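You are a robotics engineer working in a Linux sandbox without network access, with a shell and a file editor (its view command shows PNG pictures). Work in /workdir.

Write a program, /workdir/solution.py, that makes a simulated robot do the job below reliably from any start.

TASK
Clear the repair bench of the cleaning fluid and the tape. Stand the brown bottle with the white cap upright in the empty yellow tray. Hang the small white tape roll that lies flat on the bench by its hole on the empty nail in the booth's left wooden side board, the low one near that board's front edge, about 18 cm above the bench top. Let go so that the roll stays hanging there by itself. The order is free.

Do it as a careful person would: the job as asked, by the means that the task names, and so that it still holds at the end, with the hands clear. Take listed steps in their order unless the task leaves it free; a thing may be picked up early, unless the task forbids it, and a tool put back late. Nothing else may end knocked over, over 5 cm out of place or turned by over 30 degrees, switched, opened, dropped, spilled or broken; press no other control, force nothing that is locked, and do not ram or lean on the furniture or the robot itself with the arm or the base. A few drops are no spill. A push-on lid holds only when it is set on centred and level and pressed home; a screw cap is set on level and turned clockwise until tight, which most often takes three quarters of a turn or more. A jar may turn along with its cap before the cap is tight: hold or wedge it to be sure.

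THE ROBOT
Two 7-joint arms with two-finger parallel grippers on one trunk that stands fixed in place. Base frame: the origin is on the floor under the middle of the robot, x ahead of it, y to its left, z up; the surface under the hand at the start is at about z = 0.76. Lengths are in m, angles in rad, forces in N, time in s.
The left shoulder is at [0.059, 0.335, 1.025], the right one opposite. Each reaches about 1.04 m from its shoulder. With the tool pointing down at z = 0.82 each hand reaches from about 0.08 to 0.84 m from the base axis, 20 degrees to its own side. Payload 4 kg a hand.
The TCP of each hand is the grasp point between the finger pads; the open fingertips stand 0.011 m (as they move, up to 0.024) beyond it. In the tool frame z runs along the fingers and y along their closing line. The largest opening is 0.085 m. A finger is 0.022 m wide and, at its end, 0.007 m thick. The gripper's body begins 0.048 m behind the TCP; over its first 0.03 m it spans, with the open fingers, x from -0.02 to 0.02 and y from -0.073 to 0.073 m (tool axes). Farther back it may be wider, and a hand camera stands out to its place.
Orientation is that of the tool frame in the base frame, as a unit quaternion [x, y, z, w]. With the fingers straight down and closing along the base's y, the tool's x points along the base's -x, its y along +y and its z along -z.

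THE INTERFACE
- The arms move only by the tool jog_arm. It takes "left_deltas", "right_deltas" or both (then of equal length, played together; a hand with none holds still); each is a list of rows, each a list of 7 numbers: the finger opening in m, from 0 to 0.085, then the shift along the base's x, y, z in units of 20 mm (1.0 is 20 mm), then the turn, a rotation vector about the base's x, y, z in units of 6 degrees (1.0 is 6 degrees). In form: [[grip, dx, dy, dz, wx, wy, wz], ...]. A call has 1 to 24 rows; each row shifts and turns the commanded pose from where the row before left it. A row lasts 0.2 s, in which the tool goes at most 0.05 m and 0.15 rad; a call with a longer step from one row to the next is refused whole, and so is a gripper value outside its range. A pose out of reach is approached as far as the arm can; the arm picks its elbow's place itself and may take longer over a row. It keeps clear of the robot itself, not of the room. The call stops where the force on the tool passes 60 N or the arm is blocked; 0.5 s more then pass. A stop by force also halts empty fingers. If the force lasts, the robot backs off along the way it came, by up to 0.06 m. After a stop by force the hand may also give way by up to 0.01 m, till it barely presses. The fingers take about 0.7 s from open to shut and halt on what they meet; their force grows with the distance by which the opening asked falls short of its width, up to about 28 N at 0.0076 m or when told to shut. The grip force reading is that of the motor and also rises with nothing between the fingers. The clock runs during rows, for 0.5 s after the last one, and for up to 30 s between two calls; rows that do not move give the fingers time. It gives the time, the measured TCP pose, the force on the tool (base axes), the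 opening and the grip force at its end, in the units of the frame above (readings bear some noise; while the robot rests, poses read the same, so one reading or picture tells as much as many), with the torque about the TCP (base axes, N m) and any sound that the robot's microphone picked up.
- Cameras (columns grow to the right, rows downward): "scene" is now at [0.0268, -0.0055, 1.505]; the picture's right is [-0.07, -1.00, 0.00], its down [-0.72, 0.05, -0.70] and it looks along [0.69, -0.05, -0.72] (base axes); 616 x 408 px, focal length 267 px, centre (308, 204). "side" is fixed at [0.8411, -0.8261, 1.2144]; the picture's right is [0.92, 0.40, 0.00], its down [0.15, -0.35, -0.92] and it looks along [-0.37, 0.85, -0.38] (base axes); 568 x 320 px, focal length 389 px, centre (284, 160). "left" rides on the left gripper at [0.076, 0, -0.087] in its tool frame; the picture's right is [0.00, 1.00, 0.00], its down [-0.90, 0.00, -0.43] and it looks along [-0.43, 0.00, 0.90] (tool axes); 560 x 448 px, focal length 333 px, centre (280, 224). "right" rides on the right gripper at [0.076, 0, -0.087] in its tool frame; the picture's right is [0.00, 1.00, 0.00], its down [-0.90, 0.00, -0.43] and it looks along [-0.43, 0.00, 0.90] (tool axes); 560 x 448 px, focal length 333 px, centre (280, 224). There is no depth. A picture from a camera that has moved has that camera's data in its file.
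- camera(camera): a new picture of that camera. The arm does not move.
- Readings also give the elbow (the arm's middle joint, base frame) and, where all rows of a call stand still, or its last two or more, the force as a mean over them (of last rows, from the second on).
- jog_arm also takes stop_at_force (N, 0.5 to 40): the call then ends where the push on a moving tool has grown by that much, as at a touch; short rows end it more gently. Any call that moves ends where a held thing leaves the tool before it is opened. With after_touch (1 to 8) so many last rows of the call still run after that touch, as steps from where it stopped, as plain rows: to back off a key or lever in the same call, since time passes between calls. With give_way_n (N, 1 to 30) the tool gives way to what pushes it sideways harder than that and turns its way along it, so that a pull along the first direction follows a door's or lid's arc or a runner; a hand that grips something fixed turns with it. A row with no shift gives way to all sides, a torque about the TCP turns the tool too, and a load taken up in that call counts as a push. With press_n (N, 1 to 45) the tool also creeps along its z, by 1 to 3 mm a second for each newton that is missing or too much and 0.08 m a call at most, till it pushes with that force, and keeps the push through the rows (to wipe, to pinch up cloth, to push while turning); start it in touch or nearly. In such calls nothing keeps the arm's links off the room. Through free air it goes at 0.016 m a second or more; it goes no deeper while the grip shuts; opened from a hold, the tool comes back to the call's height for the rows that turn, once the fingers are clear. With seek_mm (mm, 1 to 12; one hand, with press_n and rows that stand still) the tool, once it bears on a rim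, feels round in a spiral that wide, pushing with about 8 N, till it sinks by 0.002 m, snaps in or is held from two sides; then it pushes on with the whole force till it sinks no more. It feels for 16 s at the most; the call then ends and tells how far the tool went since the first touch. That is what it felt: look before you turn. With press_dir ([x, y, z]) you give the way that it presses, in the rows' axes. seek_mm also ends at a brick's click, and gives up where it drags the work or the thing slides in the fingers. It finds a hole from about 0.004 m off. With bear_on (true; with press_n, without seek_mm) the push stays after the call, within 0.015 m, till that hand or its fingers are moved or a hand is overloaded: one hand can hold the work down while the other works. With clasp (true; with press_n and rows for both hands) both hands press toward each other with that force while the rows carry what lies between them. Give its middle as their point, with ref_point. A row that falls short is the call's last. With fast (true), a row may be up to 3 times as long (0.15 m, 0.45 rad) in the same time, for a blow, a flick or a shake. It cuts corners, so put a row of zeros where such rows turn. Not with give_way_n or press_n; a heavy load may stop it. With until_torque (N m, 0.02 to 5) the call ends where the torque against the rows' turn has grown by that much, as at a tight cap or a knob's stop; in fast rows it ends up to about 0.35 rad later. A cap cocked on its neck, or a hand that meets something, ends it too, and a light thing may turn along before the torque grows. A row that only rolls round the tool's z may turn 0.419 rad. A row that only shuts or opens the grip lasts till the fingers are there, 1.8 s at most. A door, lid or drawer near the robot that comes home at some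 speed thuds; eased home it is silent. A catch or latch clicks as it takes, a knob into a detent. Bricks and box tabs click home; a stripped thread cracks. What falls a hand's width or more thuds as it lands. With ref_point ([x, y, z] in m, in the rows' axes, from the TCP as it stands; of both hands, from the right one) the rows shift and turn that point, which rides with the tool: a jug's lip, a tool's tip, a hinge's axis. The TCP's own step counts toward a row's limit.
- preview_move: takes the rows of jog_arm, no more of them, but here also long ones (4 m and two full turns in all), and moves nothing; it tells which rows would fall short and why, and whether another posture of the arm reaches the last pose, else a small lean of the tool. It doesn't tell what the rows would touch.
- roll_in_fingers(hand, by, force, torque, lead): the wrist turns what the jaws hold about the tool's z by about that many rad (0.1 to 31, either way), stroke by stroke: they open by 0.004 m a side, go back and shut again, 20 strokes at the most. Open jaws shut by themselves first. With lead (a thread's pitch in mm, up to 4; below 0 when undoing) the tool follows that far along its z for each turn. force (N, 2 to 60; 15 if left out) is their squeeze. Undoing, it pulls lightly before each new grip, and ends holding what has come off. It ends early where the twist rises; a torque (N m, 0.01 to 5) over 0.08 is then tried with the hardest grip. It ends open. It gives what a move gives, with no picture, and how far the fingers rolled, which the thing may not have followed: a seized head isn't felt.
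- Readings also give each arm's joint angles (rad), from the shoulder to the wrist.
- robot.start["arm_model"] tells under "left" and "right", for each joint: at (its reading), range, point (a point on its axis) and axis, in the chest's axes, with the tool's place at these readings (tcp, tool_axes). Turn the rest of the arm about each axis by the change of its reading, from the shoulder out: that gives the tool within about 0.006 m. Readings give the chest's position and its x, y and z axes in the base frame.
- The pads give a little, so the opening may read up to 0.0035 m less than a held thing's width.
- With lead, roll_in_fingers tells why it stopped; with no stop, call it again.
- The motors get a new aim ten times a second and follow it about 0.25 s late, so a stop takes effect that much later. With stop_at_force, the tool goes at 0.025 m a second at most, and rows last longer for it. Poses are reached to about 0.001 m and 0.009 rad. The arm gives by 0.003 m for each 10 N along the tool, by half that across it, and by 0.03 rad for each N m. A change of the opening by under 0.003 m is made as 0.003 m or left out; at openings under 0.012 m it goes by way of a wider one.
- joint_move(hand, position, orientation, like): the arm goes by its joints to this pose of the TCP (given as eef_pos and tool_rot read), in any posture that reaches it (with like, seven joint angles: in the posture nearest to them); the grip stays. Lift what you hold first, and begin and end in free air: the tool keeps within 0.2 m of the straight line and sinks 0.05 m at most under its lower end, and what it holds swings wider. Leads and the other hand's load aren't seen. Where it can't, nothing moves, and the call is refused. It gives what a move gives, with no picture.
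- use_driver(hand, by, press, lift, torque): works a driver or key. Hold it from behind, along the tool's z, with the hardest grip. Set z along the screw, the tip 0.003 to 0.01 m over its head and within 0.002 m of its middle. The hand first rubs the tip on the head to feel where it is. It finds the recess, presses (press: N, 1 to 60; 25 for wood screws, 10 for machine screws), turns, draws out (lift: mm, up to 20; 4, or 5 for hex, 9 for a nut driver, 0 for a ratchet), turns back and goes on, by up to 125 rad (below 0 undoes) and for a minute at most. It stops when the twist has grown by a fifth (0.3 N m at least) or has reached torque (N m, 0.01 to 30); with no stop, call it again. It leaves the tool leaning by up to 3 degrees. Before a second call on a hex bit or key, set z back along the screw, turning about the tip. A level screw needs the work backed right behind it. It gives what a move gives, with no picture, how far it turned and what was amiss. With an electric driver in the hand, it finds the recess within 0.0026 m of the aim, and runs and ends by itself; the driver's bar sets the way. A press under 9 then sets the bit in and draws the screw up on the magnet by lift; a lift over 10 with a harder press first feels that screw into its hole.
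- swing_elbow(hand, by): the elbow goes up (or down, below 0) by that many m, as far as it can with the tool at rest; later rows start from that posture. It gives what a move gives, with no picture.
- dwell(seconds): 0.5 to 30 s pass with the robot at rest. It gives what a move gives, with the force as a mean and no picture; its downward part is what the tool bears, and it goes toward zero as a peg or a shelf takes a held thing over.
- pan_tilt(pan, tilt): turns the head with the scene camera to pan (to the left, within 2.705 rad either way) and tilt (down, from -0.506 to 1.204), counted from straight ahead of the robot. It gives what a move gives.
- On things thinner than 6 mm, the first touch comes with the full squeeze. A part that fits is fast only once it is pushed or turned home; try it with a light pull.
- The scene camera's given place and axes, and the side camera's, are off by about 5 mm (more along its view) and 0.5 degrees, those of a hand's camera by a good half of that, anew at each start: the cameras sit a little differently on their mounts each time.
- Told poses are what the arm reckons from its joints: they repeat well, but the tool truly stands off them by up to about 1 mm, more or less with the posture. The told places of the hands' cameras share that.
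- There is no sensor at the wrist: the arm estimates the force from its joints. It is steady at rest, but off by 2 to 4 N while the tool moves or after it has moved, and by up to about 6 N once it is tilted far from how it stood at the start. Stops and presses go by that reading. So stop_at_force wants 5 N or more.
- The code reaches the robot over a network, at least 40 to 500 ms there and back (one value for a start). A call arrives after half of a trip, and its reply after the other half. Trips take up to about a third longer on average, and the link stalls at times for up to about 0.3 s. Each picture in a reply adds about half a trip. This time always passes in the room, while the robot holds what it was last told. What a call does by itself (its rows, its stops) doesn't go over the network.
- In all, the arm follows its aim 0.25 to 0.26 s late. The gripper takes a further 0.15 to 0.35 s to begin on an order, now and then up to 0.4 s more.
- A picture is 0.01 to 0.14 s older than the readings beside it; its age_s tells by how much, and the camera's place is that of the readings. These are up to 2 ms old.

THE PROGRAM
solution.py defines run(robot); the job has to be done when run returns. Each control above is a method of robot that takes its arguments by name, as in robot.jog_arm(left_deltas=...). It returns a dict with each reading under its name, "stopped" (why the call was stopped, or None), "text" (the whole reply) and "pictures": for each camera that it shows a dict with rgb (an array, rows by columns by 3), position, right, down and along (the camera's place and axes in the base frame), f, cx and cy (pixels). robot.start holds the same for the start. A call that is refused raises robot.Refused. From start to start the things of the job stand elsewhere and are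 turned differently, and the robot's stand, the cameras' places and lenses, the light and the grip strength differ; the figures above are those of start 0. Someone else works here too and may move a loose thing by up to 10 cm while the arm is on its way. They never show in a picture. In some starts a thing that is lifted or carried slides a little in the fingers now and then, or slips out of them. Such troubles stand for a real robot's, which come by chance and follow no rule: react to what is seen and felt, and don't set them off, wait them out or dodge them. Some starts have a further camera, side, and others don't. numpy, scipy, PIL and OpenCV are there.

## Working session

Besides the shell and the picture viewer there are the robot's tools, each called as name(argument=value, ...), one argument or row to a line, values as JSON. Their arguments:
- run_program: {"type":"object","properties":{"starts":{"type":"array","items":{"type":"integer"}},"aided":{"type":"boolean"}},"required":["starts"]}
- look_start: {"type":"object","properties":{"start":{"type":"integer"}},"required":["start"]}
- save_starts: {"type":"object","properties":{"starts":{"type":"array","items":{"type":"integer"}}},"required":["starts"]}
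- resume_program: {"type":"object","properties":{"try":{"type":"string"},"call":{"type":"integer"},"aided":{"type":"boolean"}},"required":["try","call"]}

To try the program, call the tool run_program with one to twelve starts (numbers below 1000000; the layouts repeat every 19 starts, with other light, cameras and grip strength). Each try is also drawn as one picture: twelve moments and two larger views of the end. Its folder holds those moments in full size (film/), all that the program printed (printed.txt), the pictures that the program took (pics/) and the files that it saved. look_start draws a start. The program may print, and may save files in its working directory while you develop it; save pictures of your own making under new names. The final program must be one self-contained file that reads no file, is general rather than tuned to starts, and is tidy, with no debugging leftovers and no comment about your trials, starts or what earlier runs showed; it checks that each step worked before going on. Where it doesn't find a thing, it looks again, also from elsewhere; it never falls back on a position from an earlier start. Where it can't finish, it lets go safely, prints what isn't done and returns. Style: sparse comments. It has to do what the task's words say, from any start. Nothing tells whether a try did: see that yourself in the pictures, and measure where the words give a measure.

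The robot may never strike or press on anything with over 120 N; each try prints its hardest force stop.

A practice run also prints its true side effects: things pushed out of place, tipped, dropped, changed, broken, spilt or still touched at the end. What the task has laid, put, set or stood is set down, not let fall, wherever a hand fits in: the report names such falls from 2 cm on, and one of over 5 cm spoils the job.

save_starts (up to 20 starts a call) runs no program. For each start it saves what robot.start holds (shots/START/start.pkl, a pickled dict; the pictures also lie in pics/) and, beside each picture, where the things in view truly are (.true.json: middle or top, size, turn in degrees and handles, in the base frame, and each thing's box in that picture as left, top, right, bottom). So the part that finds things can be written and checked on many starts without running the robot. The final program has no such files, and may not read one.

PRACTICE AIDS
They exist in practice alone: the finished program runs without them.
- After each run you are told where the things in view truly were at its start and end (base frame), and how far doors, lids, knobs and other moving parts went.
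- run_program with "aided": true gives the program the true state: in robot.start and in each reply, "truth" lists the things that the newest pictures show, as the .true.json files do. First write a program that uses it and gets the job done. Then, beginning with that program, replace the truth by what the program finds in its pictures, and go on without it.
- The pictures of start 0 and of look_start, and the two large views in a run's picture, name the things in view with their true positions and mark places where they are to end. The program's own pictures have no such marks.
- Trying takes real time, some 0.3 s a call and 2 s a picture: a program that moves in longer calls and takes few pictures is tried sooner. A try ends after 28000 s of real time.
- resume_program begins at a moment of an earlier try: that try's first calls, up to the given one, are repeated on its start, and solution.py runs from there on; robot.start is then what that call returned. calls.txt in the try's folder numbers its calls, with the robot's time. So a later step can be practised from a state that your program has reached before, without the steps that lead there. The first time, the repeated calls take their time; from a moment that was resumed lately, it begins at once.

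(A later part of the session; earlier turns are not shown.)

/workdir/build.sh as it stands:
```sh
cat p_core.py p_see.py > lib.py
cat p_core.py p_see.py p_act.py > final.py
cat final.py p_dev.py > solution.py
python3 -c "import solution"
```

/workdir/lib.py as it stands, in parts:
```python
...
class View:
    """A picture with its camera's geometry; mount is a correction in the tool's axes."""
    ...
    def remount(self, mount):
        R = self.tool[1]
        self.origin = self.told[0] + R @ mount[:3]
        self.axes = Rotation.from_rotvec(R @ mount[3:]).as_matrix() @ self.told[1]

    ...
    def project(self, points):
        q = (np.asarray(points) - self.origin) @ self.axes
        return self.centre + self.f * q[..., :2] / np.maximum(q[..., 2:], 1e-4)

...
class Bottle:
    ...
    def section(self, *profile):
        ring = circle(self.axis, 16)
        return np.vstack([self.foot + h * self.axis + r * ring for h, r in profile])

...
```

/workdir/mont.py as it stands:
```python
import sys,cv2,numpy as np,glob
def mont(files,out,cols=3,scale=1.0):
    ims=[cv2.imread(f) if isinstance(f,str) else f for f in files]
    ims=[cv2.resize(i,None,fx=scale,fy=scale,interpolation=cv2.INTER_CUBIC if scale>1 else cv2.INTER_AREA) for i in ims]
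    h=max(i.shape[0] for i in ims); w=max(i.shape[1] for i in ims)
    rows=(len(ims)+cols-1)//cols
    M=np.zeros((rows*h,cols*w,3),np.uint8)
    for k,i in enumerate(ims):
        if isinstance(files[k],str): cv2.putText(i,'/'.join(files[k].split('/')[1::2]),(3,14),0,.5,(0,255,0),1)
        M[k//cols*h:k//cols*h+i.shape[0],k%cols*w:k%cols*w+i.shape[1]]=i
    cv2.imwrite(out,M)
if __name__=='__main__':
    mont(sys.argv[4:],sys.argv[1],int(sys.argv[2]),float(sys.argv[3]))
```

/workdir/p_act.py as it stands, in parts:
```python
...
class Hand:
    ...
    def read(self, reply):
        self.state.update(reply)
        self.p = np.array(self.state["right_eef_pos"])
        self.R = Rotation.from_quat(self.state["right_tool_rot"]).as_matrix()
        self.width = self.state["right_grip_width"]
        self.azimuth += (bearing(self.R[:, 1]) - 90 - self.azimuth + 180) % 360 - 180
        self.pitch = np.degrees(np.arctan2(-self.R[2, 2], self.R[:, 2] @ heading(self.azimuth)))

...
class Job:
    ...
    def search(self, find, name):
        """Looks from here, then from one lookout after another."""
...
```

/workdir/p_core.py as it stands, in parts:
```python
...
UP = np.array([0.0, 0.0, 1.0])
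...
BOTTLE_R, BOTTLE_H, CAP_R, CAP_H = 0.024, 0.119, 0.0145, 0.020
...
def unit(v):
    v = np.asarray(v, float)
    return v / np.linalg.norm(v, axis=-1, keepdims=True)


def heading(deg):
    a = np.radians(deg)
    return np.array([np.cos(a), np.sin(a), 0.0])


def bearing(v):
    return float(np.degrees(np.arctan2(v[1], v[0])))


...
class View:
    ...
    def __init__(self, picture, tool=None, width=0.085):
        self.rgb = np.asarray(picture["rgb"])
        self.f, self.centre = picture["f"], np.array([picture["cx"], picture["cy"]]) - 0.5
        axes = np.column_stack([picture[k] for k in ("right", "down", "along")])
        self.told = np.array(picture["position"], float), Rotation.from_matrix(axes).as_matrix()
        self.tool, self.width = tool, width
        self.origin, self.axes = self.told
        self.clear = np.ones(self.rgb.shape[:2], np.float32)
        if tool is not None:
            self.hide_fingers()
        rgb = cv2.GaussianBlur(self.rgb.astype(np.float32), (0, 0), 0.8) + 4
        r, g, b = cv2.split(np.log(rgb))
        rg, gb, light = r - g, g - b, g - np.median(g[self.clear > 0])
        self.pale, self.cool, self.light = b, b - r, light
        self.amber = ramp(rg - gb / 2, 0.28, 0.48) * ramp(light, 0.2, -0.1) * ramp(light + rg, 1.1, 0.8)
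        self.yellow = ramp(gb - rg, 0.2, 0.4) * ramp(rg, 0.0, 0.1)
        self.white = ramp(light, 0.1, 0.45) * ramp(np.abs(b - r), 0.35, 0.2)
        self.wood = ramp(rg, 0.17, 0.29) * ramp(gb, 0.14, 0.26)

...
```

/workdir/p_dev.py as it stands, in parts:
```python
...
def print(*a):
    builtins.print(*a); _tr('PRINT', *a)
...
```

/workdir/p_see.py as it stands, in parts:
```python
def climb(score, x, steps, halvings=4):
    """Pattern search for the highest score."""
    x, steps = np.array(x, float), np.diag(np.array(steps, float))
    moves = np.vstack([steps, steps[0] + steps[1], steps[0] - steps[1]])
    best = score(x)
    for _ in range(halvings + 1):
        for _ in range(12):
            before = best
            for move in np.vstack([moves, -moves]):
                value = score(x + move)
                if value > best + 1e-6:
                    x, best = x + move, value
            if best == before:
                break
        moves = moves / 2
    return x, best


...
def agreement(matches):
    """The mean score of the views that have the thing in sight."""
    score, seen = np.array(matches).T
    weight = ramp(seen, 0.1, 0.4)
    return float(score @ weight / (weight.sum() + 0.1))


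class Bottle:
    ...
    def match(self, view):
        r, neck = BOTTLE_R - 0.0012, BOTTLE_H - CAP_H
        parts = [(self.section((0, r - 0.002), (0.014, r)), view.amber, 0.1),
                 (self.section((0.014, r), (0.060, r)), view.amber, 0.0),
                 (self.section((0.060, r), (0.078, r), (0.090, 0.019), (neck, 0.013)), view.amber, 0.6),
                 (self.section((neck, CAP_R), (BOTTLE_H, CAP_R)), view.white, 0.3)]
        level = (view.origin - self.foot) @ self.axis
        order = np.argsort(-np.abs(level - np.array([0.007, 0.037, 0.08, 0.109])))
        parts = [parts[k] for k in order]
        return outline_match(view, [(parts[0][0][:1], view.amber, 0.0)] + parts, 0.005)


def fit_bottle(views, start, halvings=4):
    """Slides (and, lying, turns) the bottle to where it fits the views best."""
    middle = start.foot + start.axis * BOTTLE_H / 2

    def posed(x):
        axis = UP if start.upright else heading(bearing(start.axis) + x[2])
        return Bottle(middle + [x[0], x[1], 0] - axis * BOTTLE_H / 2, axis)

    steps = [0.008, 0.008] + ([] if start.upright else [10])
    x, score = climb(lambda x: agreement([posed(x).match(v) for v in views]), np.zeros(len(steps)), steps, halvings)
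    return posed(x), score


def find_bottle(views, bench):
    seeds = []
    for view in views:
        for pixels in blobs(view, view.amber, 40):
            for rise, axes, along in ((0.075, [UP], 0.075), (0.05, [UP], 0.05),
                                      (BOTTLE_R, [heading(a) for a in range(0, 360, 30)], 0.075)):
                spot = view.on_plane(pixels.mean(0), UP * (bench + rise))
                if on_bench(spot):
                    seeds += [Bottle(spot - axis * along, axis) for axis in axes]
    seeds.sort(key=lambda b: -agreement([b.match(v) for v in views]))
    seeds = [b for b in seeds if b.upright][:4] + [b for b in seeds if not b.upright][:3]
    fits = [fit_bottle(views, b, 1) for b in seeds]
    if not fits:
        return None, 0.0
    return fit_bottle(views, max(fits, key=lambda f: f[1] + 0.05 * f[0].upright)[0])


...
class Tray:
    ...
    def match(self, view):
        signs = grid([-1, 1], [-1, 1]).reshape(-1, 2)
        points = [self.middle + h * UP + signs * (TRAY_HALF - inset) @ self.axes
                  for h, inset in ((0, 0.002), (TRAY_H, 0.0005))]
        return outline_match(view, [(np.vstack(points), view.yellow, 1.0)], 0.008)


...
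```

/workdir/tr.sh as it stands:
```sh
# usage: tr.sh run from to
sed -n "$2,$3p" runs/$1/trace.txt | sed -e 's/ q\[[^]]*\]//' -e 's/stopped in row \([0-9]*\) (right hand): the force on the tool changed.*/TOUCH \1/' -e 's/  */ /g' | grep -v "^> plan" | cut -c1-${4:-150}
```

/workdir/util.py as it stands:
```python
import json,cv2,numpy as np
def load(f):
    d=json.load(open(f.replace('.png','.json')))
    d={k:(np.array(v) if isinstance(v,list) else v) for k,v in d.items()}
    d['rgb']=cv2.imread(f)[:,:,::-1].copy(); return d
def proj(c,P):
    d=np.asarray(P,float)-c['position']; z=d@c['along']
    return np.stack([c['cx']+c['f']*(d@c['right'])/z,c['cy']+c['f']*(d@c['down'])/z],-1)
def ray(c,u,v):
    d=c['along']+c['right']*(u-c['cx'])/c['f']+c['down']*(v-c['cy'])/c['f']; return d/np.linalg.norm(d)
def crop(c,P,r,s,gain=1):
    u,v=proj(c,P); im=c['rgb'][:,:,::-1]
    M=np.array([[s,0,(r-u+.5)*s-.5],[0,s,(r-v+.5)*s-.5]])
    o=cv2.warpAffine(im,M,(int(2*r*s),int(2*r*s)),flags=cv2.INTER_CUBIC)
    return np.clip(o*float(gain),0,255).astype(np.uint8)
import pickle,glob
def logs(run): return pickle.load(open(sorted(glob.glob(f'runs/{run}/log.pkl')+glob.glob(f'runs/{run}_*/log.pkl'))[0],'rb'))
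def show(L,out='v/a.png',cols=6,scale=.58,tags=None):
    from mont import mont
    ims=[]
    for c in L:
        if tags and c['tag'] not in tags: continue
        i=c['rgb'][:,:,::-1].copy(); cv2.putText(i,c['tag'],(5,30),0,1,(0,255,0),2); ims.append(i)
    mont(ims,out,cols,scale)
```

```bash
cd /workdir && python -c "
from util import *
L=logs('006_start21'); M=logs('006_start22')
show([L[i] for i in (12,13,14,15)]+[M[i] for i in (12,13,15,16)],cols=4,scale=.7)
"; sh tr.sh 006_start21 138 176 200; sh tr.sh 006_start21 333 410
```

```text
PRINT Trying again: the bottle could not be brought over the tray
> recover
> put_back
 true solvent bottle [ 0.549 -0.194 0.935] 2 -89.0
88 [ 0.5455 -0.1973 0.9705] 45/40 w0.0459 F[-1.0, -2.6, -2.6] 
 true solvent bottle [0.917 0.038 0.935] 2 -95.0
91 [0.9129 0.0359 0.9705] 40/40 w0.0459 F[-1.6, -2.3, -1.8] 
 true solvent bottle [0.918 0.072 0.937] 2 -95.0
93 [0.9139 0.0695 0.9722] 40/40 w0.0459 F[-1.0, -2.7, -1.7] 
 true solvent bottle [0.918 0.073 0.854] 2 -95.0
95 [0.9143 0.0705 0.8891] 40/39 w0.0459 F[-0.6, -4.5, -1.0] 
 true solvent bottle [0.917 0.072 0.844] 2 -95.0
96 [0.9128 0.0692 0.879 ] 40/40 w0.0459 F[-1.0, -2.6, -2.3] 
 true solvent bottle [0.919 0.072 0.818] 0 -95.0
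97 [0.9152 0.0699 0.8532] 40/40 w0.0459 F[-1.6, -3.4, 6.4] 
98 [0.9156 0.0702 0.8529] 40/40 w0.0459 F[-4.8, -4.8, 14.0] 
PRINT While recovering: the arm fell short of its aim
> recover
> put_back
 true solvent bottle [0.874 0.038 0.841] 1 -95.0
100 [0.8702 0.0356 0.8754] 40/41 w0.0459 F[-1.6, -2.4, -1.6] 
 true solvent bottle [0.879 0.037 0.863] 3 -95.0
102 [0.8744 0.034 0.897 ] 40/40 w0.0459 F[-1.5, -3.0, -1.1] 
 true solvent bottle [0.879 0.038 0.937] 3 -95.0
103 [0.8741 0.0352 0.9711] 40/40 w0.0459 F[0.5, -3.5, -1.0] 
 true solvent bottle [0.919 0.038 0.936] 3 -95.0
104 [0.9144 0.0342 0.9701] 40/40 w0.0459 F[-1.5, -2.3, -1.4] 
 true solvent bottle [0.917 0.073 0.938] 2 -95.0
106 [0.9128 0.0695 0.9721] 40/40 w0.0459 F[-1.7, -3.0, -2.6] 
 true solvent bottle [0.918 0.074 0.847] 3 -95.0
108 [0.9135 0.0703 0.8806] 40/40 w0.0459 F[-0.5, -2.0, -2.3] 
 true solvent bottle [0.918 0.073 0.854] 3 -95.0
110 [0.9138 0.0702 0.8883] 40/40 w0.0459 F[-1.0, -2.3, -2.4] 
 true solvent bottle [0.92 0.074 0.818] 1 -95.0
111 [0.9155 0.0714 0.8516] 40/39 w0.0459 F[-0.8, -2.3, 6.3] 
112 [0.916 0.0721 0.8514] 40/39 w0.0459 F[1.5, -1.3, 12.8] 
PRINT While recovering: the arm fell short of its aim
> search
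114 [0.916 0.0721 0.8514] 40/39 w0.0851 F[-1.4, -3.6, -0.2] 
> set_bottle_in_tray
< plan (45,35)
 true solvent bottle [ 0.587 -0.154 0.847] 2 -92.0
220 [ 0.5831 -0.1578 0.8858] 45/35 w0.0459 F[-1.1, -3.0, -2.8] 
 true solvent bottle [ 0.562 -0.17 0.847] 2 -92.0
221 [ 0.5577 -0.1738 0.8861] 45/35 w0.0459 F[-0.9, -3.0, -0.9] 
 look 56
 fit_tray (Tray([ 0.5676 -0.156 0.7607],63),0.598)
 find_tray (Tray([ 0.5834 -0.1498 0.7607],48),0.527)
222 [ 0.558 -0.1737 0.886 ] 45/35 w0.0459 F[-0.9, -3.2, -1.0] 
 look 57
 fit_tray (Tray([ 0.5656 -0.1605 0.7607],62),0.586)
 find_tray (Tray([ 0.583 -0.1482 0.7607],50),0.532)
> regain_tray
 true solvent bottle [ 0.519 -0.213 0.846] 2 -92.0
224 [ 0.5154 -0.216 0.8856] 45/35 w0.0459 F[-0.9, -2.2, -2.2] 
 look 58
 fit_tray (Tray([ 0.5421 -0.206 0.7607],63),0.608)
 find_tray (Tray([ 0.5423 -0.2057 0.7607],63),0.608)
< plan (45,35)
 true solvent bottle [ 0.543 -0.207 0.847] 2 -91.0
226 [ 0.5393 -0.2103 0.8861] 45/35 w0.0459 F[-2.2, -2.6, -2.2] 
 look 59
 fit_tray (Tray([ 0.5488 -0.1937 0.7607],63),0.678)
227 [ 0.5389 -0.2101 0.8859] 45/35 w0.0459 F[-2.2, -2.4, -2.5] 
 look 60
 fit_tray (Tray([ 0.5488 -0.1937 0.7607],63),0.670)
< plan (45,35)
 true solvent bottle [ 0.548 -0.193 0.846] 2 -92.0
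228 [ 0.5447 -0.1964 0.8852] 45/35 w0.0459 F[-0.7, -3.1, -2.2] 
 look 61
 fit_tray (Tray([ 0.5548 -0.1812 0.7607],63),0.649)
 find_tray (Tray([ 0.5563 -0.1788 0.7607],62),0.648)
230 [ 0.5446 -0.1968 0.8863] 45/35 w0.0459 F[-2.0, -2.2, -1.9] 
 look 62
 fit_tray (Tray([ 0.5563 -0.1783 0.7607],63),0.655)
< plan (45,35)
 true solvent bottle [ 0.565 -0.179 0.824] 6 -106.0
231 [ 0.5532 -0.1817 0.886 ] 45/35 w0.0326 F[-1.2, -2.8, -1.8] stopped in row 2 (right hand): the held thing left the tool; the commanded 
PRINT Trying again: it slipped out of the fingers
> recover
 true solvent bottle [ 0.568 -0.184 0.822] 0 -106.0
233 [ 0.5531 -0.1819 0.886 ] 45/35 w0.0677 F[-1.4, -2.9, -1.9] 
235 [ 0.5066 -0.2277 0.932 ] 45/35 w0.0677 F[-1.1, -3.1, -2.4] 
 look 63
 find_bottle (Bottle([ 0.5775 -0.1741 0.7607],up),0.730)
> pick_bottle
< plan (45,50)
237 [ 0.5067 -0.2275 0.9317] 45/35 w0.077 F[-1.1, -3.1, -2.3] 
238 [ 0.507 -0.2274 0.9711] 45/35 w0.077 F[-0.8, -2.5, -1.5] 
239 [ 0.5063 -0.2461 0.9706] 45/50 w0.077 F[-0.2, -2.3, 0.0] 
240 [ 0.5072 -0.2442 0.9461] 45/50 w0.077 F[-1.0, -2.1, 0.2] 
241 [ 0.5064 -0.245 0.9464] 45/50 w0.077 F[-1.2, -1.5, -0.8] 
 look 64
 fit_bottle (Bottle([ 0.5735 -0.1776 0.7607],up),0.730)
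243 [ 0.5251 -0.2254 0.9073] 45/50 w0.077 F[-2.2, -1.2, -0.2] 
 look 65
 fit_bottle (Bottle([ 0.575 -0.1756 0.7607],up),0.728)
245 [ 0.5402 -0.2105 0.8852] 45/50 w0.077 F[-1.7, -2.9, -0.9] 
 look 66
 fit_bottle (Bottle([ 0.5765 -0.1746 0.7607],up),0.681)
247 [ 0.5538 -0.1983 0.8655] 45/50 w0.077 F[-2.2, -2.5, -1.0] 
 look 67
 fit_bottle (Bottle([ 0.5765 -0.1731 0.7607],up),0.524)
249 [ 0.5644 -0.1844 0.8464] 45/50 w0.077 F[-1.9, -3.1, -1.4] 
 look 68
 fit_bottle (Bottle([ 0.5695 -0.1806 0.7607],up),0.414)
251 [ 0.5056 -0.2441 0.9468] 45/50 w0.077 F[-1.2, -1.1, -0.4] 
 look 69
 find_bottle (Bottle([ 0.5744 -0.1777 0.7607],up),0.730)
> pick_bottle
< plan (45,50)
```

View /workdir/v/a.png

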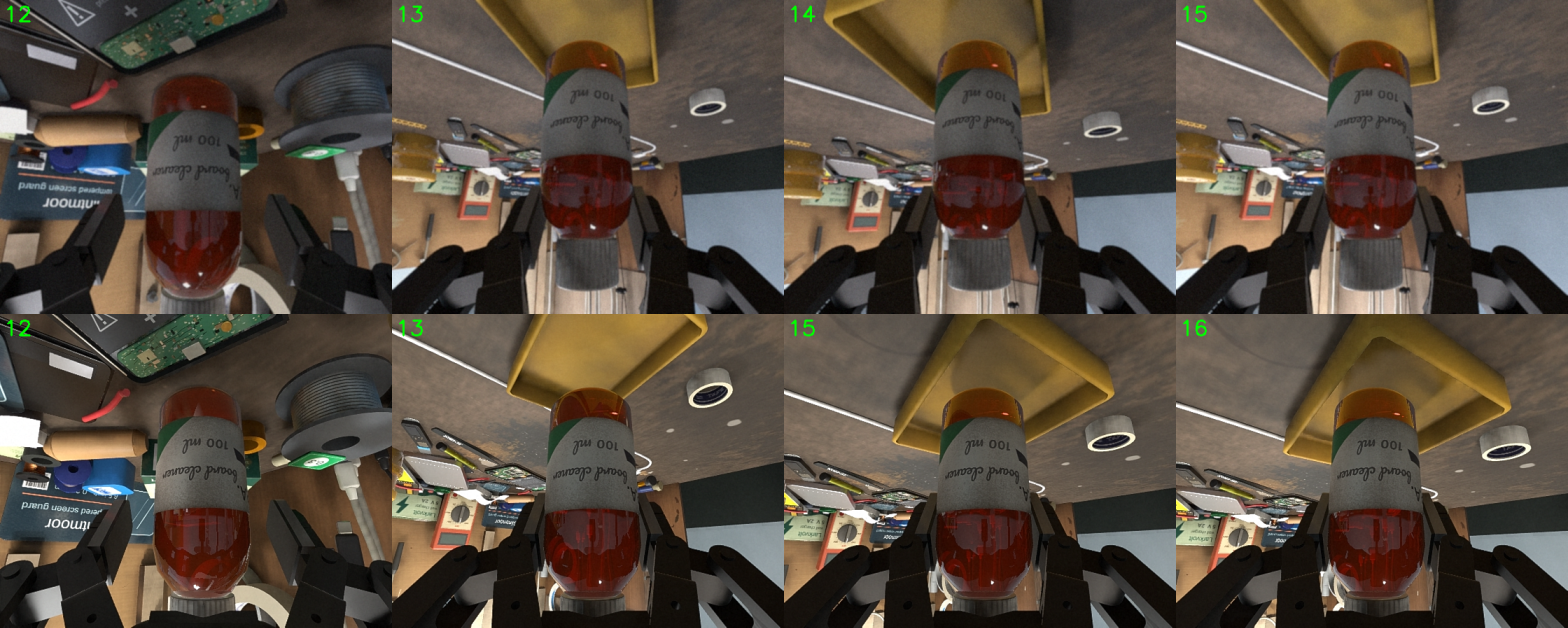

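```bash
cd /workdir && head -c 600 runs/006_start21/calls.txt; echo; for r in 21 28 48 22 25; do echo == $r; grep -n -B1 -A3 "w0.04[5-7].*" runs/006_start$r/trace.txt | sed -e 's/ q\[[^]]*\]//' -e 's/  */ /g' | grep -A4 "fit_bottle" | cut -c1-170; done
```

```text
1 4.1 s jog_arm
2 5.4 s jog_arm
3 5.7 s camera
4 8.7 s jog_arm
5 8.9 s camera
6 12.4 s jog_arm
7 12.7 s camera
8 16.5 s jog_arm
9 16.7 s camera
10 18.8 s jog_arm
11 19.0 s camera
12 21.1 s jog_arm
13 21.3 s camera
14 23.7 s jog_arm
15 23.9 s camera
16 35.5 s jog_arm
17 37.4 s jog_arm
18 38.5 s jog_arm
19 39.5 s jog_arm
20 39.7 s camera
21 41.6 s jog_arm
22 41.9 s camera
23 43.5 s jog_arm
24 43.7 s camera
25 45.2 s jog_arm
26 45.4 s camera
27 46.9 s jog_arm
28 47.1 s camera
29 48.6 s jog_arm
30 48.8 s camera
31 51.0 s jog_arm
32 52.9 s jog_arm
33 54.9 s jog_arm
34 60.0 s jog_arm
35 61.5 s jog_a
== 21
54- fit_bottle (Bottle([0.9165 0.0725 0.7607],up),0.611)
55:51 [0.9137 0.0703 0.8301] 40/40 w0.0466 F[-1.3, -1.7, -0.7] 
56- true solvent bottle [0.917 0.072 0.852] 2 -95.0
57:53 [0.9133 0.0703 0.8849] 40/40 w0.0459 F[-0.6, -2.2, -2.1] 
58- true solvent bottle [0.856 0.021 0.853] 2 -95.0
--
208- fit_bottle (Bottle([0.9208 0.0761 0.7607],up),0.615)
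209:140 [0.9161 0.0741 0.8308] 35/40 w0.0466 F[0.0, -3.6, 0.2] 
210- true solvent bottle [0.919 0.076 0.873] 1 -95.0
211:142 [0.9154 0.0744 0.8853] 35/40 w0.0466 F[-0.5, -2.9, -1.9] 
212- true solvent bottle [0.854 0.03 0.873] 0 -95.0
--
326- fit_bottle (Bottle([0.9219 0.0784 0.7607],up),0.669)
327:210 [0.9188 0.0746 0.8308] 45/35 w0.0474 F[-1.4, -2.6, -1.0] 
328- true solvent bottle [0.922 0.078 0.848] 0 -92.0
329:212 [0.9184 0.0748 0.8857] 45/35 w0.0459 F[-1.2, -3.0, -3.6] 
330- true solvent bottle [0.866 0.022 0.849] 0 -92.0
== 28
54- fit_bottle (Bottle([0.769 0.1223 0.7617],up),0.525)
55:50 [0.7673 0.1202 0.8337] 45/50 w0.0458 F[-1.9, -0.9, -0.4] 
56- true solvent bottle [0.776 0.13 0.818] 0 -91.0
57-52 [0.7668 0.12 0.8875] 45/50 w0.0371 F[-1.1, -0.6, -0.8] stopped in row 6 (right hand): the held thing left the tool; the commanded 
58-PRINT Trying again: it slipped out of the fingers
--
89- fit_bottle (Bottle([0.7789 0.131 0.7617],up),0.519)
90:74 [0.7775 0.129 0.8323] 55/50 w0.0473 F[-1.6, -1.6, 0.2] 
91- true solvent bottle [0.776 0.129 0.849] 1 -88.0
92:75 [0.7771 0.1295 0.8877] 55/50 w0.0465 F[-1.5, -1.0, -1.7] 
93- true solvent bottle [0.73 0.064 0.848] 0 -88.0
--
157- fit_bottle (Bottle([0.7775 0.1288 0.7617],up),0.521)
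158:119 [0.7758 0.1269 0.8322] 50/50 w0.0465 F[-1.6, -1.6, 0.5] 
159- true solvent bottle [0.775 0.127 0.873] 0 -80.0
160:120 [0.7759 0.1268 0.8871] 50/50 w0.0465 F[-0.7, 0.1, -1.6] 
161- true solvent bottle [0.724 0.065 0.873] 0 -80.0
== 48
54- fit_bottle (Bottle([0.8675 0.1741 0.7604],up),0.591)
55:50 [0.8644 0.1713 0.8309] 40/40 w0.0468 F[-0.6, 0.6, 0.4] 
56- true solvent bottle [0.871 0.176 0.818] 0 -96.0
57-52 [0.864 0.1719 0.8855] 40/40 w0.0399 F[-0.4, 0.9, 1.3] 
58-PRINT Trying again: it slipped out of the fingers
--
88- fit_bottle (Bottle([0.8718 0.1776 0.7604],up),0.626)
89:74 [0.8685 0.1757 0.8308] 45/35 w0.0468 F[-0.4, -1.9, 0.6] 
90- true solvent bottle [0.87 0.177 0.873] 1 -95.0
91:76 [0.8688 0.1755 0.886 ] 45/35 w0.0468 F[0.3, 0.2, -2.2] 
92- true solvent bottle [0.814 0.12 0.874] 0 -95.0
== 22
54- fit_bottle (Bottle([0.8699 0.124 0.7601],up),0.531)
55:47 [0.8681 0.1205 0.8308] 40/45 w0.0464 F[1.0, 1.0, 1.1] 
56- true solvent bottle [0.868 0.121 0.873] 1 -90.0
57:49 [0.8683 0.1204 0.8861] 40/45 w0.0464 F[1.0, 1.2, -1.6] 
58- true solvent bottle [0.806 0.07 0.873] 0 -90.0
== 25
54- fit_bottle (Bottle([0.8664 0.1213 0.758 ],up),0.595)
55:62 [0.8644 0.1187 0.8285] 40/45 w0.0464 F[-0.5, 1.6, 1.9] 
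56- true solvent bottle [0.868 0.12 0.873] 0 -91.0
57:64 [0.8648 0.1181 0.8833] 40/45 w0.0464 F[0.0, 2.1, 0.5] 
58- true solvent bottle [0.806 0.07 0.873] 0 -91.0
```

```bash
cd /workdir && grep -n "PRINT" runs/006_start28/trace.txt runs/006_start48/trace.txt; n=$(grep -n "something is in" runs/006_start28/trace.txt | cut -d: -f1); sh tr.sh 006_start28 $((n-32)) $((n+8))
```

```text
runs/006_start28/trace.txt:58:PRINT Trying again: it slipped out of the fingers
runs/006_start28/trace.txt:114:PRINT Trying again: something is in the way
runs/006_start28/trace.txt:290:PRINT The bottle stands in the tray.
runs/006_start28/trace.txt:291:PRINT The tape roll hangs on the nail.
runs/006_start48/trace.txt:58:PRINT Trying again: it slipped out of the fingers
runs/006_start48/trace.txt:223:PRINT The bottle stands in the tray.
runs/006_start48/trace.txt:224:PRINT The tape roll hangs on the nail.
 look 17
 fit_bottle (Bottle([0.7799 0.1325 0.7617],up),0.714)
70 [0.7706 0.1188 0.8481] 55/50 w0.0763 F[-1.9, -1.0, 0.9] 
 look 18
 fit_bottle (Bottle([0.7804 0.133 0.7617],up),0.712)
72 [0.7768 0.1289 0.8326] 55/50 w0.0763 F[-1.8, -1.0, 0.5] 
 look 19
 fit_bottle (Bottle([0.7789 0.131 0.7617],up),0.519)
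74 [0.7775 0.129 0.8323] 55/50 w0.0473 F[-1.6, -1.6, 0.2] 
 true solvent bottle [0.776 0.129 0.849] 1 -88.0
75 [0.7771 0.1295 0.8877] 55/50 w0.0465 F[-1.5, -1.0, -1.7] 
 true solvent bottle [0.73 0.064 0.848] 0 -88.0
77 [0.7311 0.064 0.8875] 55/50 w0.0465 F[0.3, -1.5, -1.1] 
< pick_bottle ([0.0419 0. 0.0569],50)
> set_bottle_in_tray
< plan (45,50)
 true solvent bottle [ 0.573 -0.121 0.848] 1 -96.0
81 [ 0.5741 -0.1201 0.8874] 45/50 w0.0458 F[-1.9, -0.7, -1.5] 
 look 20
 fit_tray (Tray([ 0.5756 -0.1164 0.7617],90),0.729)
 true solvent bottle [ 0.571 -0.12 0.822] 1 -96.0
83 [ 0.5723 -0.1186 0.8624] 45/50 w0.0458 F[-0.8, -0.4, 2.3] 
 look 21
 fit_tray (Tray([ 0.5761 -0.1164 0.7617],90),0.717)
 true solvent bottle [ 0.573 -0.121 0.822] 0 -94.0
84 [ 0.5751 -0.119 0.8526] 45/49 w0.0458 F[-0.9, -1.5, 15.1] 
86 [ 0.5741 -0.119 0.8475] 45/50 w0.0458 F[0.4, -1.4, 20.3] 
 look 22
 fit_tray (Tray([ 0.5761 -0.1164 0.7617],91),0.763)
87 [ 0.5741 -0.1193 0.8451] 45/50 w0.0458 F[-0.9, -2.2, 2.2] feel TOUCH 3
88 [ 0.5739 -0.1193 0.8451] 45/50 w0.0458 F[-0.7, -1.5, 1.3] feel TOUCH 5
PRINT Trying again: something is in the way
> recover
> put_back
 true solvent bottle [ 0.572 -0.122 0.948] 0 -91.0
90 [ 0.5743 -0.1195 0.9717] 45/50 w0.0458 F[-1.7, -0.9, -0.6] 
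 true solvent bottle [0.775 0.08 0.948] 0 -81.0
93 [0.7771 0.0821 0.9709] 55/50 w0.0458 F[-1.6, -0.6, -0.3] 
 true solvent bottle [0.774 0.127 0.949] 0 -81.0
94 [0.7761 0.1284 0.9724] 55/50 w0.0458 F[-1.8, -1.8, -1.5] 
```

```bash
cd /workdir && cat > t3.py <<'E'
from lib import *
from util import logs
from mont import mont
np.set_printoptions(precision=4,suppress=True)
def V(c):
    v=View(c,c['pose'],c['width']); v.remount(c['mount']); return v
L=logs('006_start21')
ims=[]
for t in (63,64,67,68):
    c=L[t]; v=V(c); p=c['truth']['solvent bottle']['p']
    b=Bottle([p[0],p[1],p[2]-.058])
    im=c['rgb'][:,:,::-1].copy()
    for h,r in ((0,.024),(.014,.024),(.06,.024),(.078,.024),(.099,.0145),(.119,.0145)):
        cv2.polylines(im,[np.round(v.project(b.section((h,r)))).astype(np.int32)],True,(0,255,0),1)
    ims.append(im)
for t in (63,64,67,68):
    v=V(L[t]); ims.append((np.dstack([v.white,v.yellow,v.amber])*v.clear[...,None]*255).astype(np.uint8))
mont(ims,'v/a.png',4,.7)
E
python t3.py
```

```text
(no output)
```

View /workdir/v/a.png

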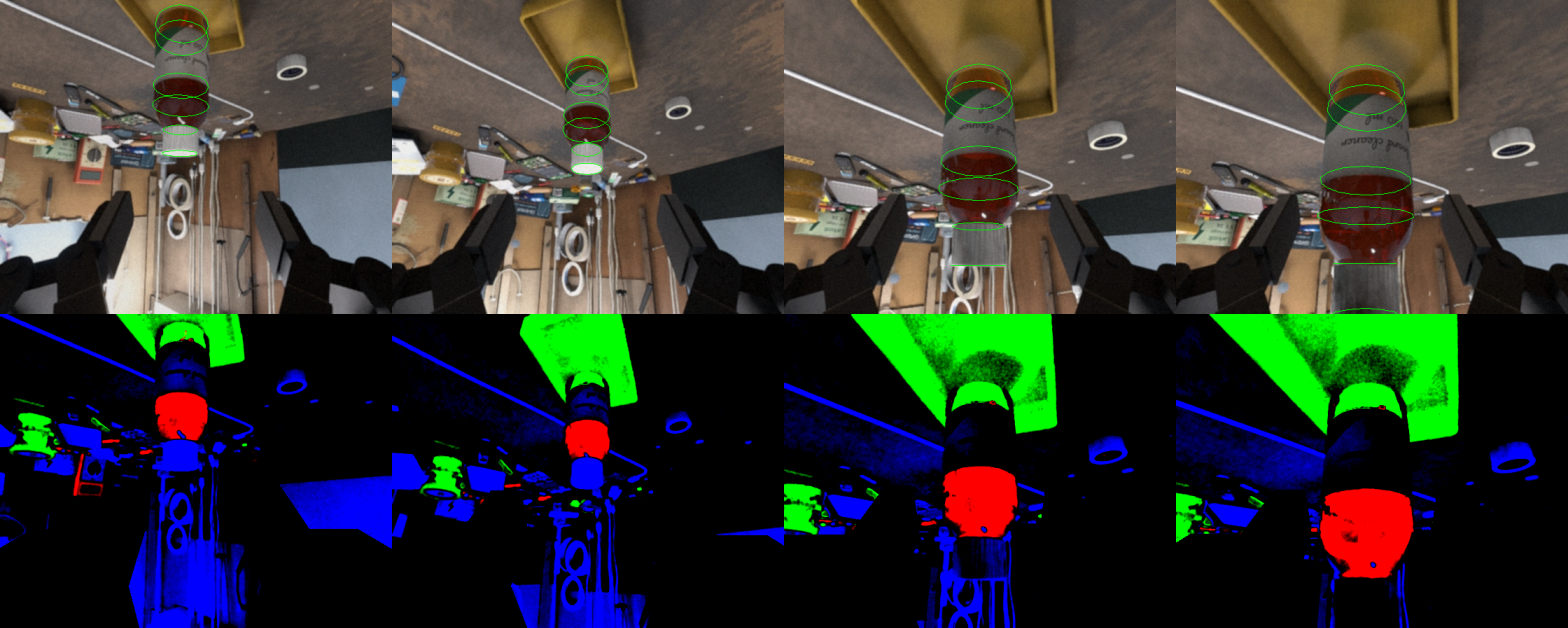

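```bash
cd /workdir && python -c "
from util import *
X=[]
for s in (20,23,24,26):
    L=logs('006_start%d'%s); X+=[L[i] for i in (7,12,13)]
show(X,cols=6,scale=.47)
"
```

```text
(no output)
```

View /workdir/v/a.png

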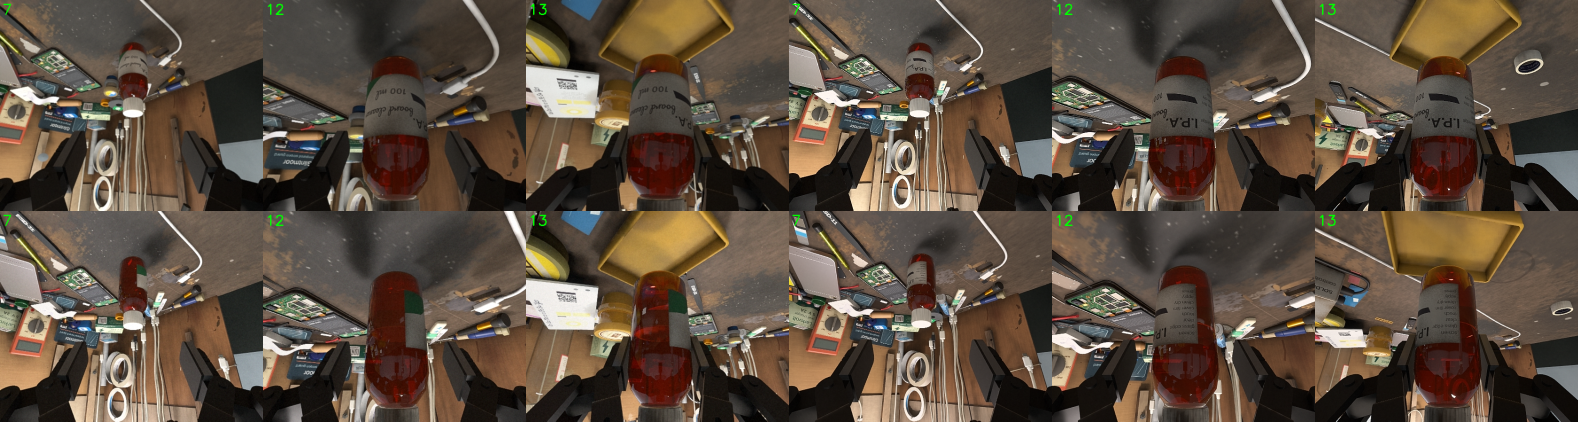

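```bash
cd /workdir && python - <<'E'
s=open('p_see.py').read()
s=s.replace("(BOTTLE_H, CAP_R)), view.white, 0.3)]","(BOTTLE_H, CAP_R)), view.cap, 0.3)]")
old=s[s.index("def fit_bottle("):s.index("def find_bottle(")]
new='''def fit_bottle(views, start, halvings=4, rise=0.0):
    """Shifts (and, lying, turns) the bottle to where it fits the views best; rise is the step in height."""
    middle = start.foot + start.axis * BOTTLE_H / 2

    def posed(x):
        axis = UP if start.upright else heading(bearing(start.axis) + x[2])
        return Bottle(middle + [x[0], x[1], x[2] * start.upright] - axis * BOTTLE_H / 2, axis)

    x, score = climb(lambda x: agreement([posed(x).match(v) for v in views]), np.zeros(3),
                     [0.008, 0.008, rise if start.upright else 10], halvings)
    return posed(x), score


def fit_held_bottle(view, foot):
    """Where the foot is if the bottle has slid along its axis, and the score."""
    feet = foot - np.arange(-0.008, 0.045, 0.001)[:, None] * UP
    scores = [Bottle(f).match(view)[0] for f in feet]
    return feet[np.argmax(scores)], max(scores)


'''
s=s.replace(old,new)
s=s.replace("""    moves = np.vstack([steps, steps[0] + steps[1], steps[0] - steps[1]])
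""","""    steps = steps[steps.any(1)]
    moves = np.array([*steps] + [a + sign * b for k, a in enumerate(steps) for b in steps[:k] for sign in (-1, 1)])
""")
open('p_see.py','w').write(s)
s=open('p_core.py').read()
s=s.replace("        self.wood = ","        self.cap = self.white - self.amber\n        self.wood = ")
open('p_core.py','w').write(s)
E
sh build.sh; cat > t4.py <<'E'
from lib import *
from util import logs
import glob,sys,re,time
np.set_printoptions(precision=1,suppress=True)
def V(c):
    v=View(c,c['pose'],c['width']); v.remount(c['mount']); return v
for r in sorted(glob.glob('runs/00[56]*')):
    run=r[5:]; L=logs(run)
    bench=float(re.search(r'bench_height (\S+)',open(r+'/trace.txt').read()).group(1))
    H=[]
    for c in L:
        if 0.044<c['width']<0.0476 and np.linalg.norm(c['truth']['solvent bottle']['p']-c['pose'][0])<.05:
            p=c['truth']['solvent bottle']['p']-[0,0,.058]; tcp,R=c['pose']
            az=unit(R[:,2]*[1,1,0]); pit=np.arcsin(-R[2,2])
            nominal=tcp+0.006*R[:,2]-0.066*UP
            f,s=fit_held_bottle(V(c),nominal); H.append('%d:%+.0f(%.2f)'%((nominal-p)[2]*1e3,(f-p)[2]*1e3,s))
    print(run,'bench%+.1f'%((bench-.76)*1e3),' '.join(H[:4]+H[4::6]))
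    Vs=[V(c) for c in L[7:13]]; p=L[7]['truth']['solvent bottle']['p']-[0,0,.058]
    b=Bottle([p[0]+.003,p[1]+.002,bench+.003]); o=[]
    t=time.time()
    for k in range(6):
        b1,s1=fit_bottle([Vs[k]],b)
        b,s=fit_bottle(Vs[max(0,k-2):k+1],b1,rise=0.004 if k else 0)
        o.append(f'{np.linalg.norm(b1.foot[:2]-p[:2])*1e3:.0f}({s1:.2f}){(b.foot-p)*1e3}')
    print('    ',*o,'%.1fs'%(time.time()-t))
E
python t4.py
```

```text
005_start19 bench+0.0 2:-1(0.53) 2:-0(0.50) 1:-1(0.50) 2:-0(0.50)
     2(0.73)[-0.5 -1.5  3. ] 2(0.75)[ 3.   1.  -0.5] 3(0.76)[ 3.   1.  -0.5] 3(0.75)[ 2.5  0.5 -0.2] 3(0.70)[ 2.5  1.  -0.2] 2(0.59)[ 2.   1.  -0.5] 1.0s
005_start29 bench-1.0 -1:-0(0.55) -1:+4(0.50) -1:+3(0.50) -1:+4(0.52)
     1(0.73)[ 0.5 -1.   2. ] 1(0.72)[ 4.   2.  -1.5] 7(0.71)[ 4.   2.  -0.7] 3(0.70)[ 2.5  1.  -0.2] 3(0.68)[ 3.5  1.5 -0.2] 4(0.57)[ 2.5  1.5 -0.7] 1.4s
006_start20 bench+1.0 1:+1(0.52) 1:+2(0.51) 1:+0(0.51) 1:+0(0.51)
     1(0.74)[-1.  -0.5  4. ] 1(0.74)[1.  2.  0.8] 2(0.73)[1.  2.  0.8] 3(0.63)[1.  2.5 0.8] 2(0.54)[0.5 2.  1.3] 1(0.49)[0.5 2.  0.8] 1.5s
006_start21 bench+1.0 23:+4(0.54) 23:+4(0.55) 23:+3(0.54) 23:+3(0.55) 23:+3(0.55) 23:+3(0.55) 4:+1(0.53) 4:+1(0.51) 27:+3(0.55) 27:+3(0.55)
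     3(0.76)[-2.5 -1.5  4. ] 4(0.74)[1.  1.5 0.5] 2(0.77)[1.  1.5 0.5] 1(0.75)[0.5 1.  0.8] 1(0.72)[0.  1.  0.8] 1(0.61)[-0.5  0.5  0.8] 1.1s
006_start22 bench+0.0 0:+1(0.51) 0:+1(0.49) 0:-0(0.48) 0:+0(0.48)
     1(0.73)[ 1.  -0.5  3. ] 1(0.75)[3.5 1.5 0.3] 3(0.76)[3.  1.  0.5] 4(0.72)[3.5 1.5 0.3] 4(0.66)[3.  1.  0.8] 3(0.53)[3.  1.5 0.5] 1.1s
006_start23 bench-1.0 -1:-0(0.53) -1:-1(0.50) -1:-1(0.50) -1:-1(0.50)
     1(0.73)[ 0.5 -1.   2. ] 1(0.72)[ 2.5  1.5 -1. ] 3(0.68)[ 2.5  1.5 -1. ] 3(0.58)[ 2.5  1.5 -0.7] 3(0.51)[ 2.   1.  -0.2] 3(0.49)[ 2.   1.  -0.2] 1.1s
006_start24 bench+1.0 0:-0(0.54) 0:+1(0.52) 0:-0(0.52) 1:+0(0.52)
     2(0.75)[-1.5 -1.   4. ] 2(0.73)[0.5 1.5 0.5] 2(0.71)[1.  2.  0.3] 2(0.60)[0.5 1.5 0.8] 2(0.53)[0.  1.  1.3] 1(0.52)[0.5 1.5 0.8] 1.1s
006_start25 bench-2.0 0:-1(0.51) 0:-1(0.50) 0:-0(0.50) 0:-0(0.50)
     4(0.74)[-2.5 -3.   1. ] 4(0.76)[-0.5 -1.5 -1.2] 1(0.76)[ 0.  -1.  -1.7] 1(0.73)[ 0.  -1.  -1.2] 1(0.68)[-0.5 -1.  -1.2] 2(0.60)[-1.5 -1.5 -0.7] 1.1s
006_start26 bench+2.0 2:+2(0.53) 3:+2(0.51) 3:+2(0.51) 2:+1(0.52)
     3(0.75)[-2.5 -1.5  5. ] 2(0.74)[0.  0.5 2. ] 1(0.71)[0.5 1.5 1.3] 2(0.62)[0.5 1.5 1.5] 2(0.53)[-0.5  0.5  2.3] 1(0.51)[-0.5  0.5  2.3] 1.3s
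006_start27 bench+2.0 2:+1(0.52) 1:+1(0.50) 1:+1(0.50) 2:+1(0.50)
     5(0.71)[-3.  -4.5  5. ] 5(0.73)[ 1.   1.  -0.7] 2(0.78)[ 1.   1.  -0.5] 2(0.76)[0.  0.  0.8] 0(0.74)[0.5 0.  0.8] 1(0.60)[-0.  -0.5  1. ] 1.3s
006_start28 bench+2.0 26:+2(0.52) 27:+3(0.53) 12:+2(0.52) 3:+2(0.50) 2:+2(0.49)
     2(0.67)[ 0.  -1.5  5. ] 3(0.69)[ 4.5  3.5 -1.2] 8(0.73)[4.  2.5 0. ] 4(0.74)[3.5 2.  0.5] 4(0.71)[3.5 1.5 1.3] 3(0.53)[3.  1.  1.3] 1.5s
006_start48 bench+0.0 0:+1(0.52) 1:+5(0.51) 1:+4(0.52) 1:+4(0.55)
     2(0.74)[-1.5 -0.5  3. ] 1(0.73)[0.5 1.5 1. ] 2(0.73)[0.5 1.5 1. ] 2(0.71)[1.  1.5 1. ] 1(0.66)[-0.   1.   1.3] 1(0.58)[-0.   1.5  1.3] 1.2s
```

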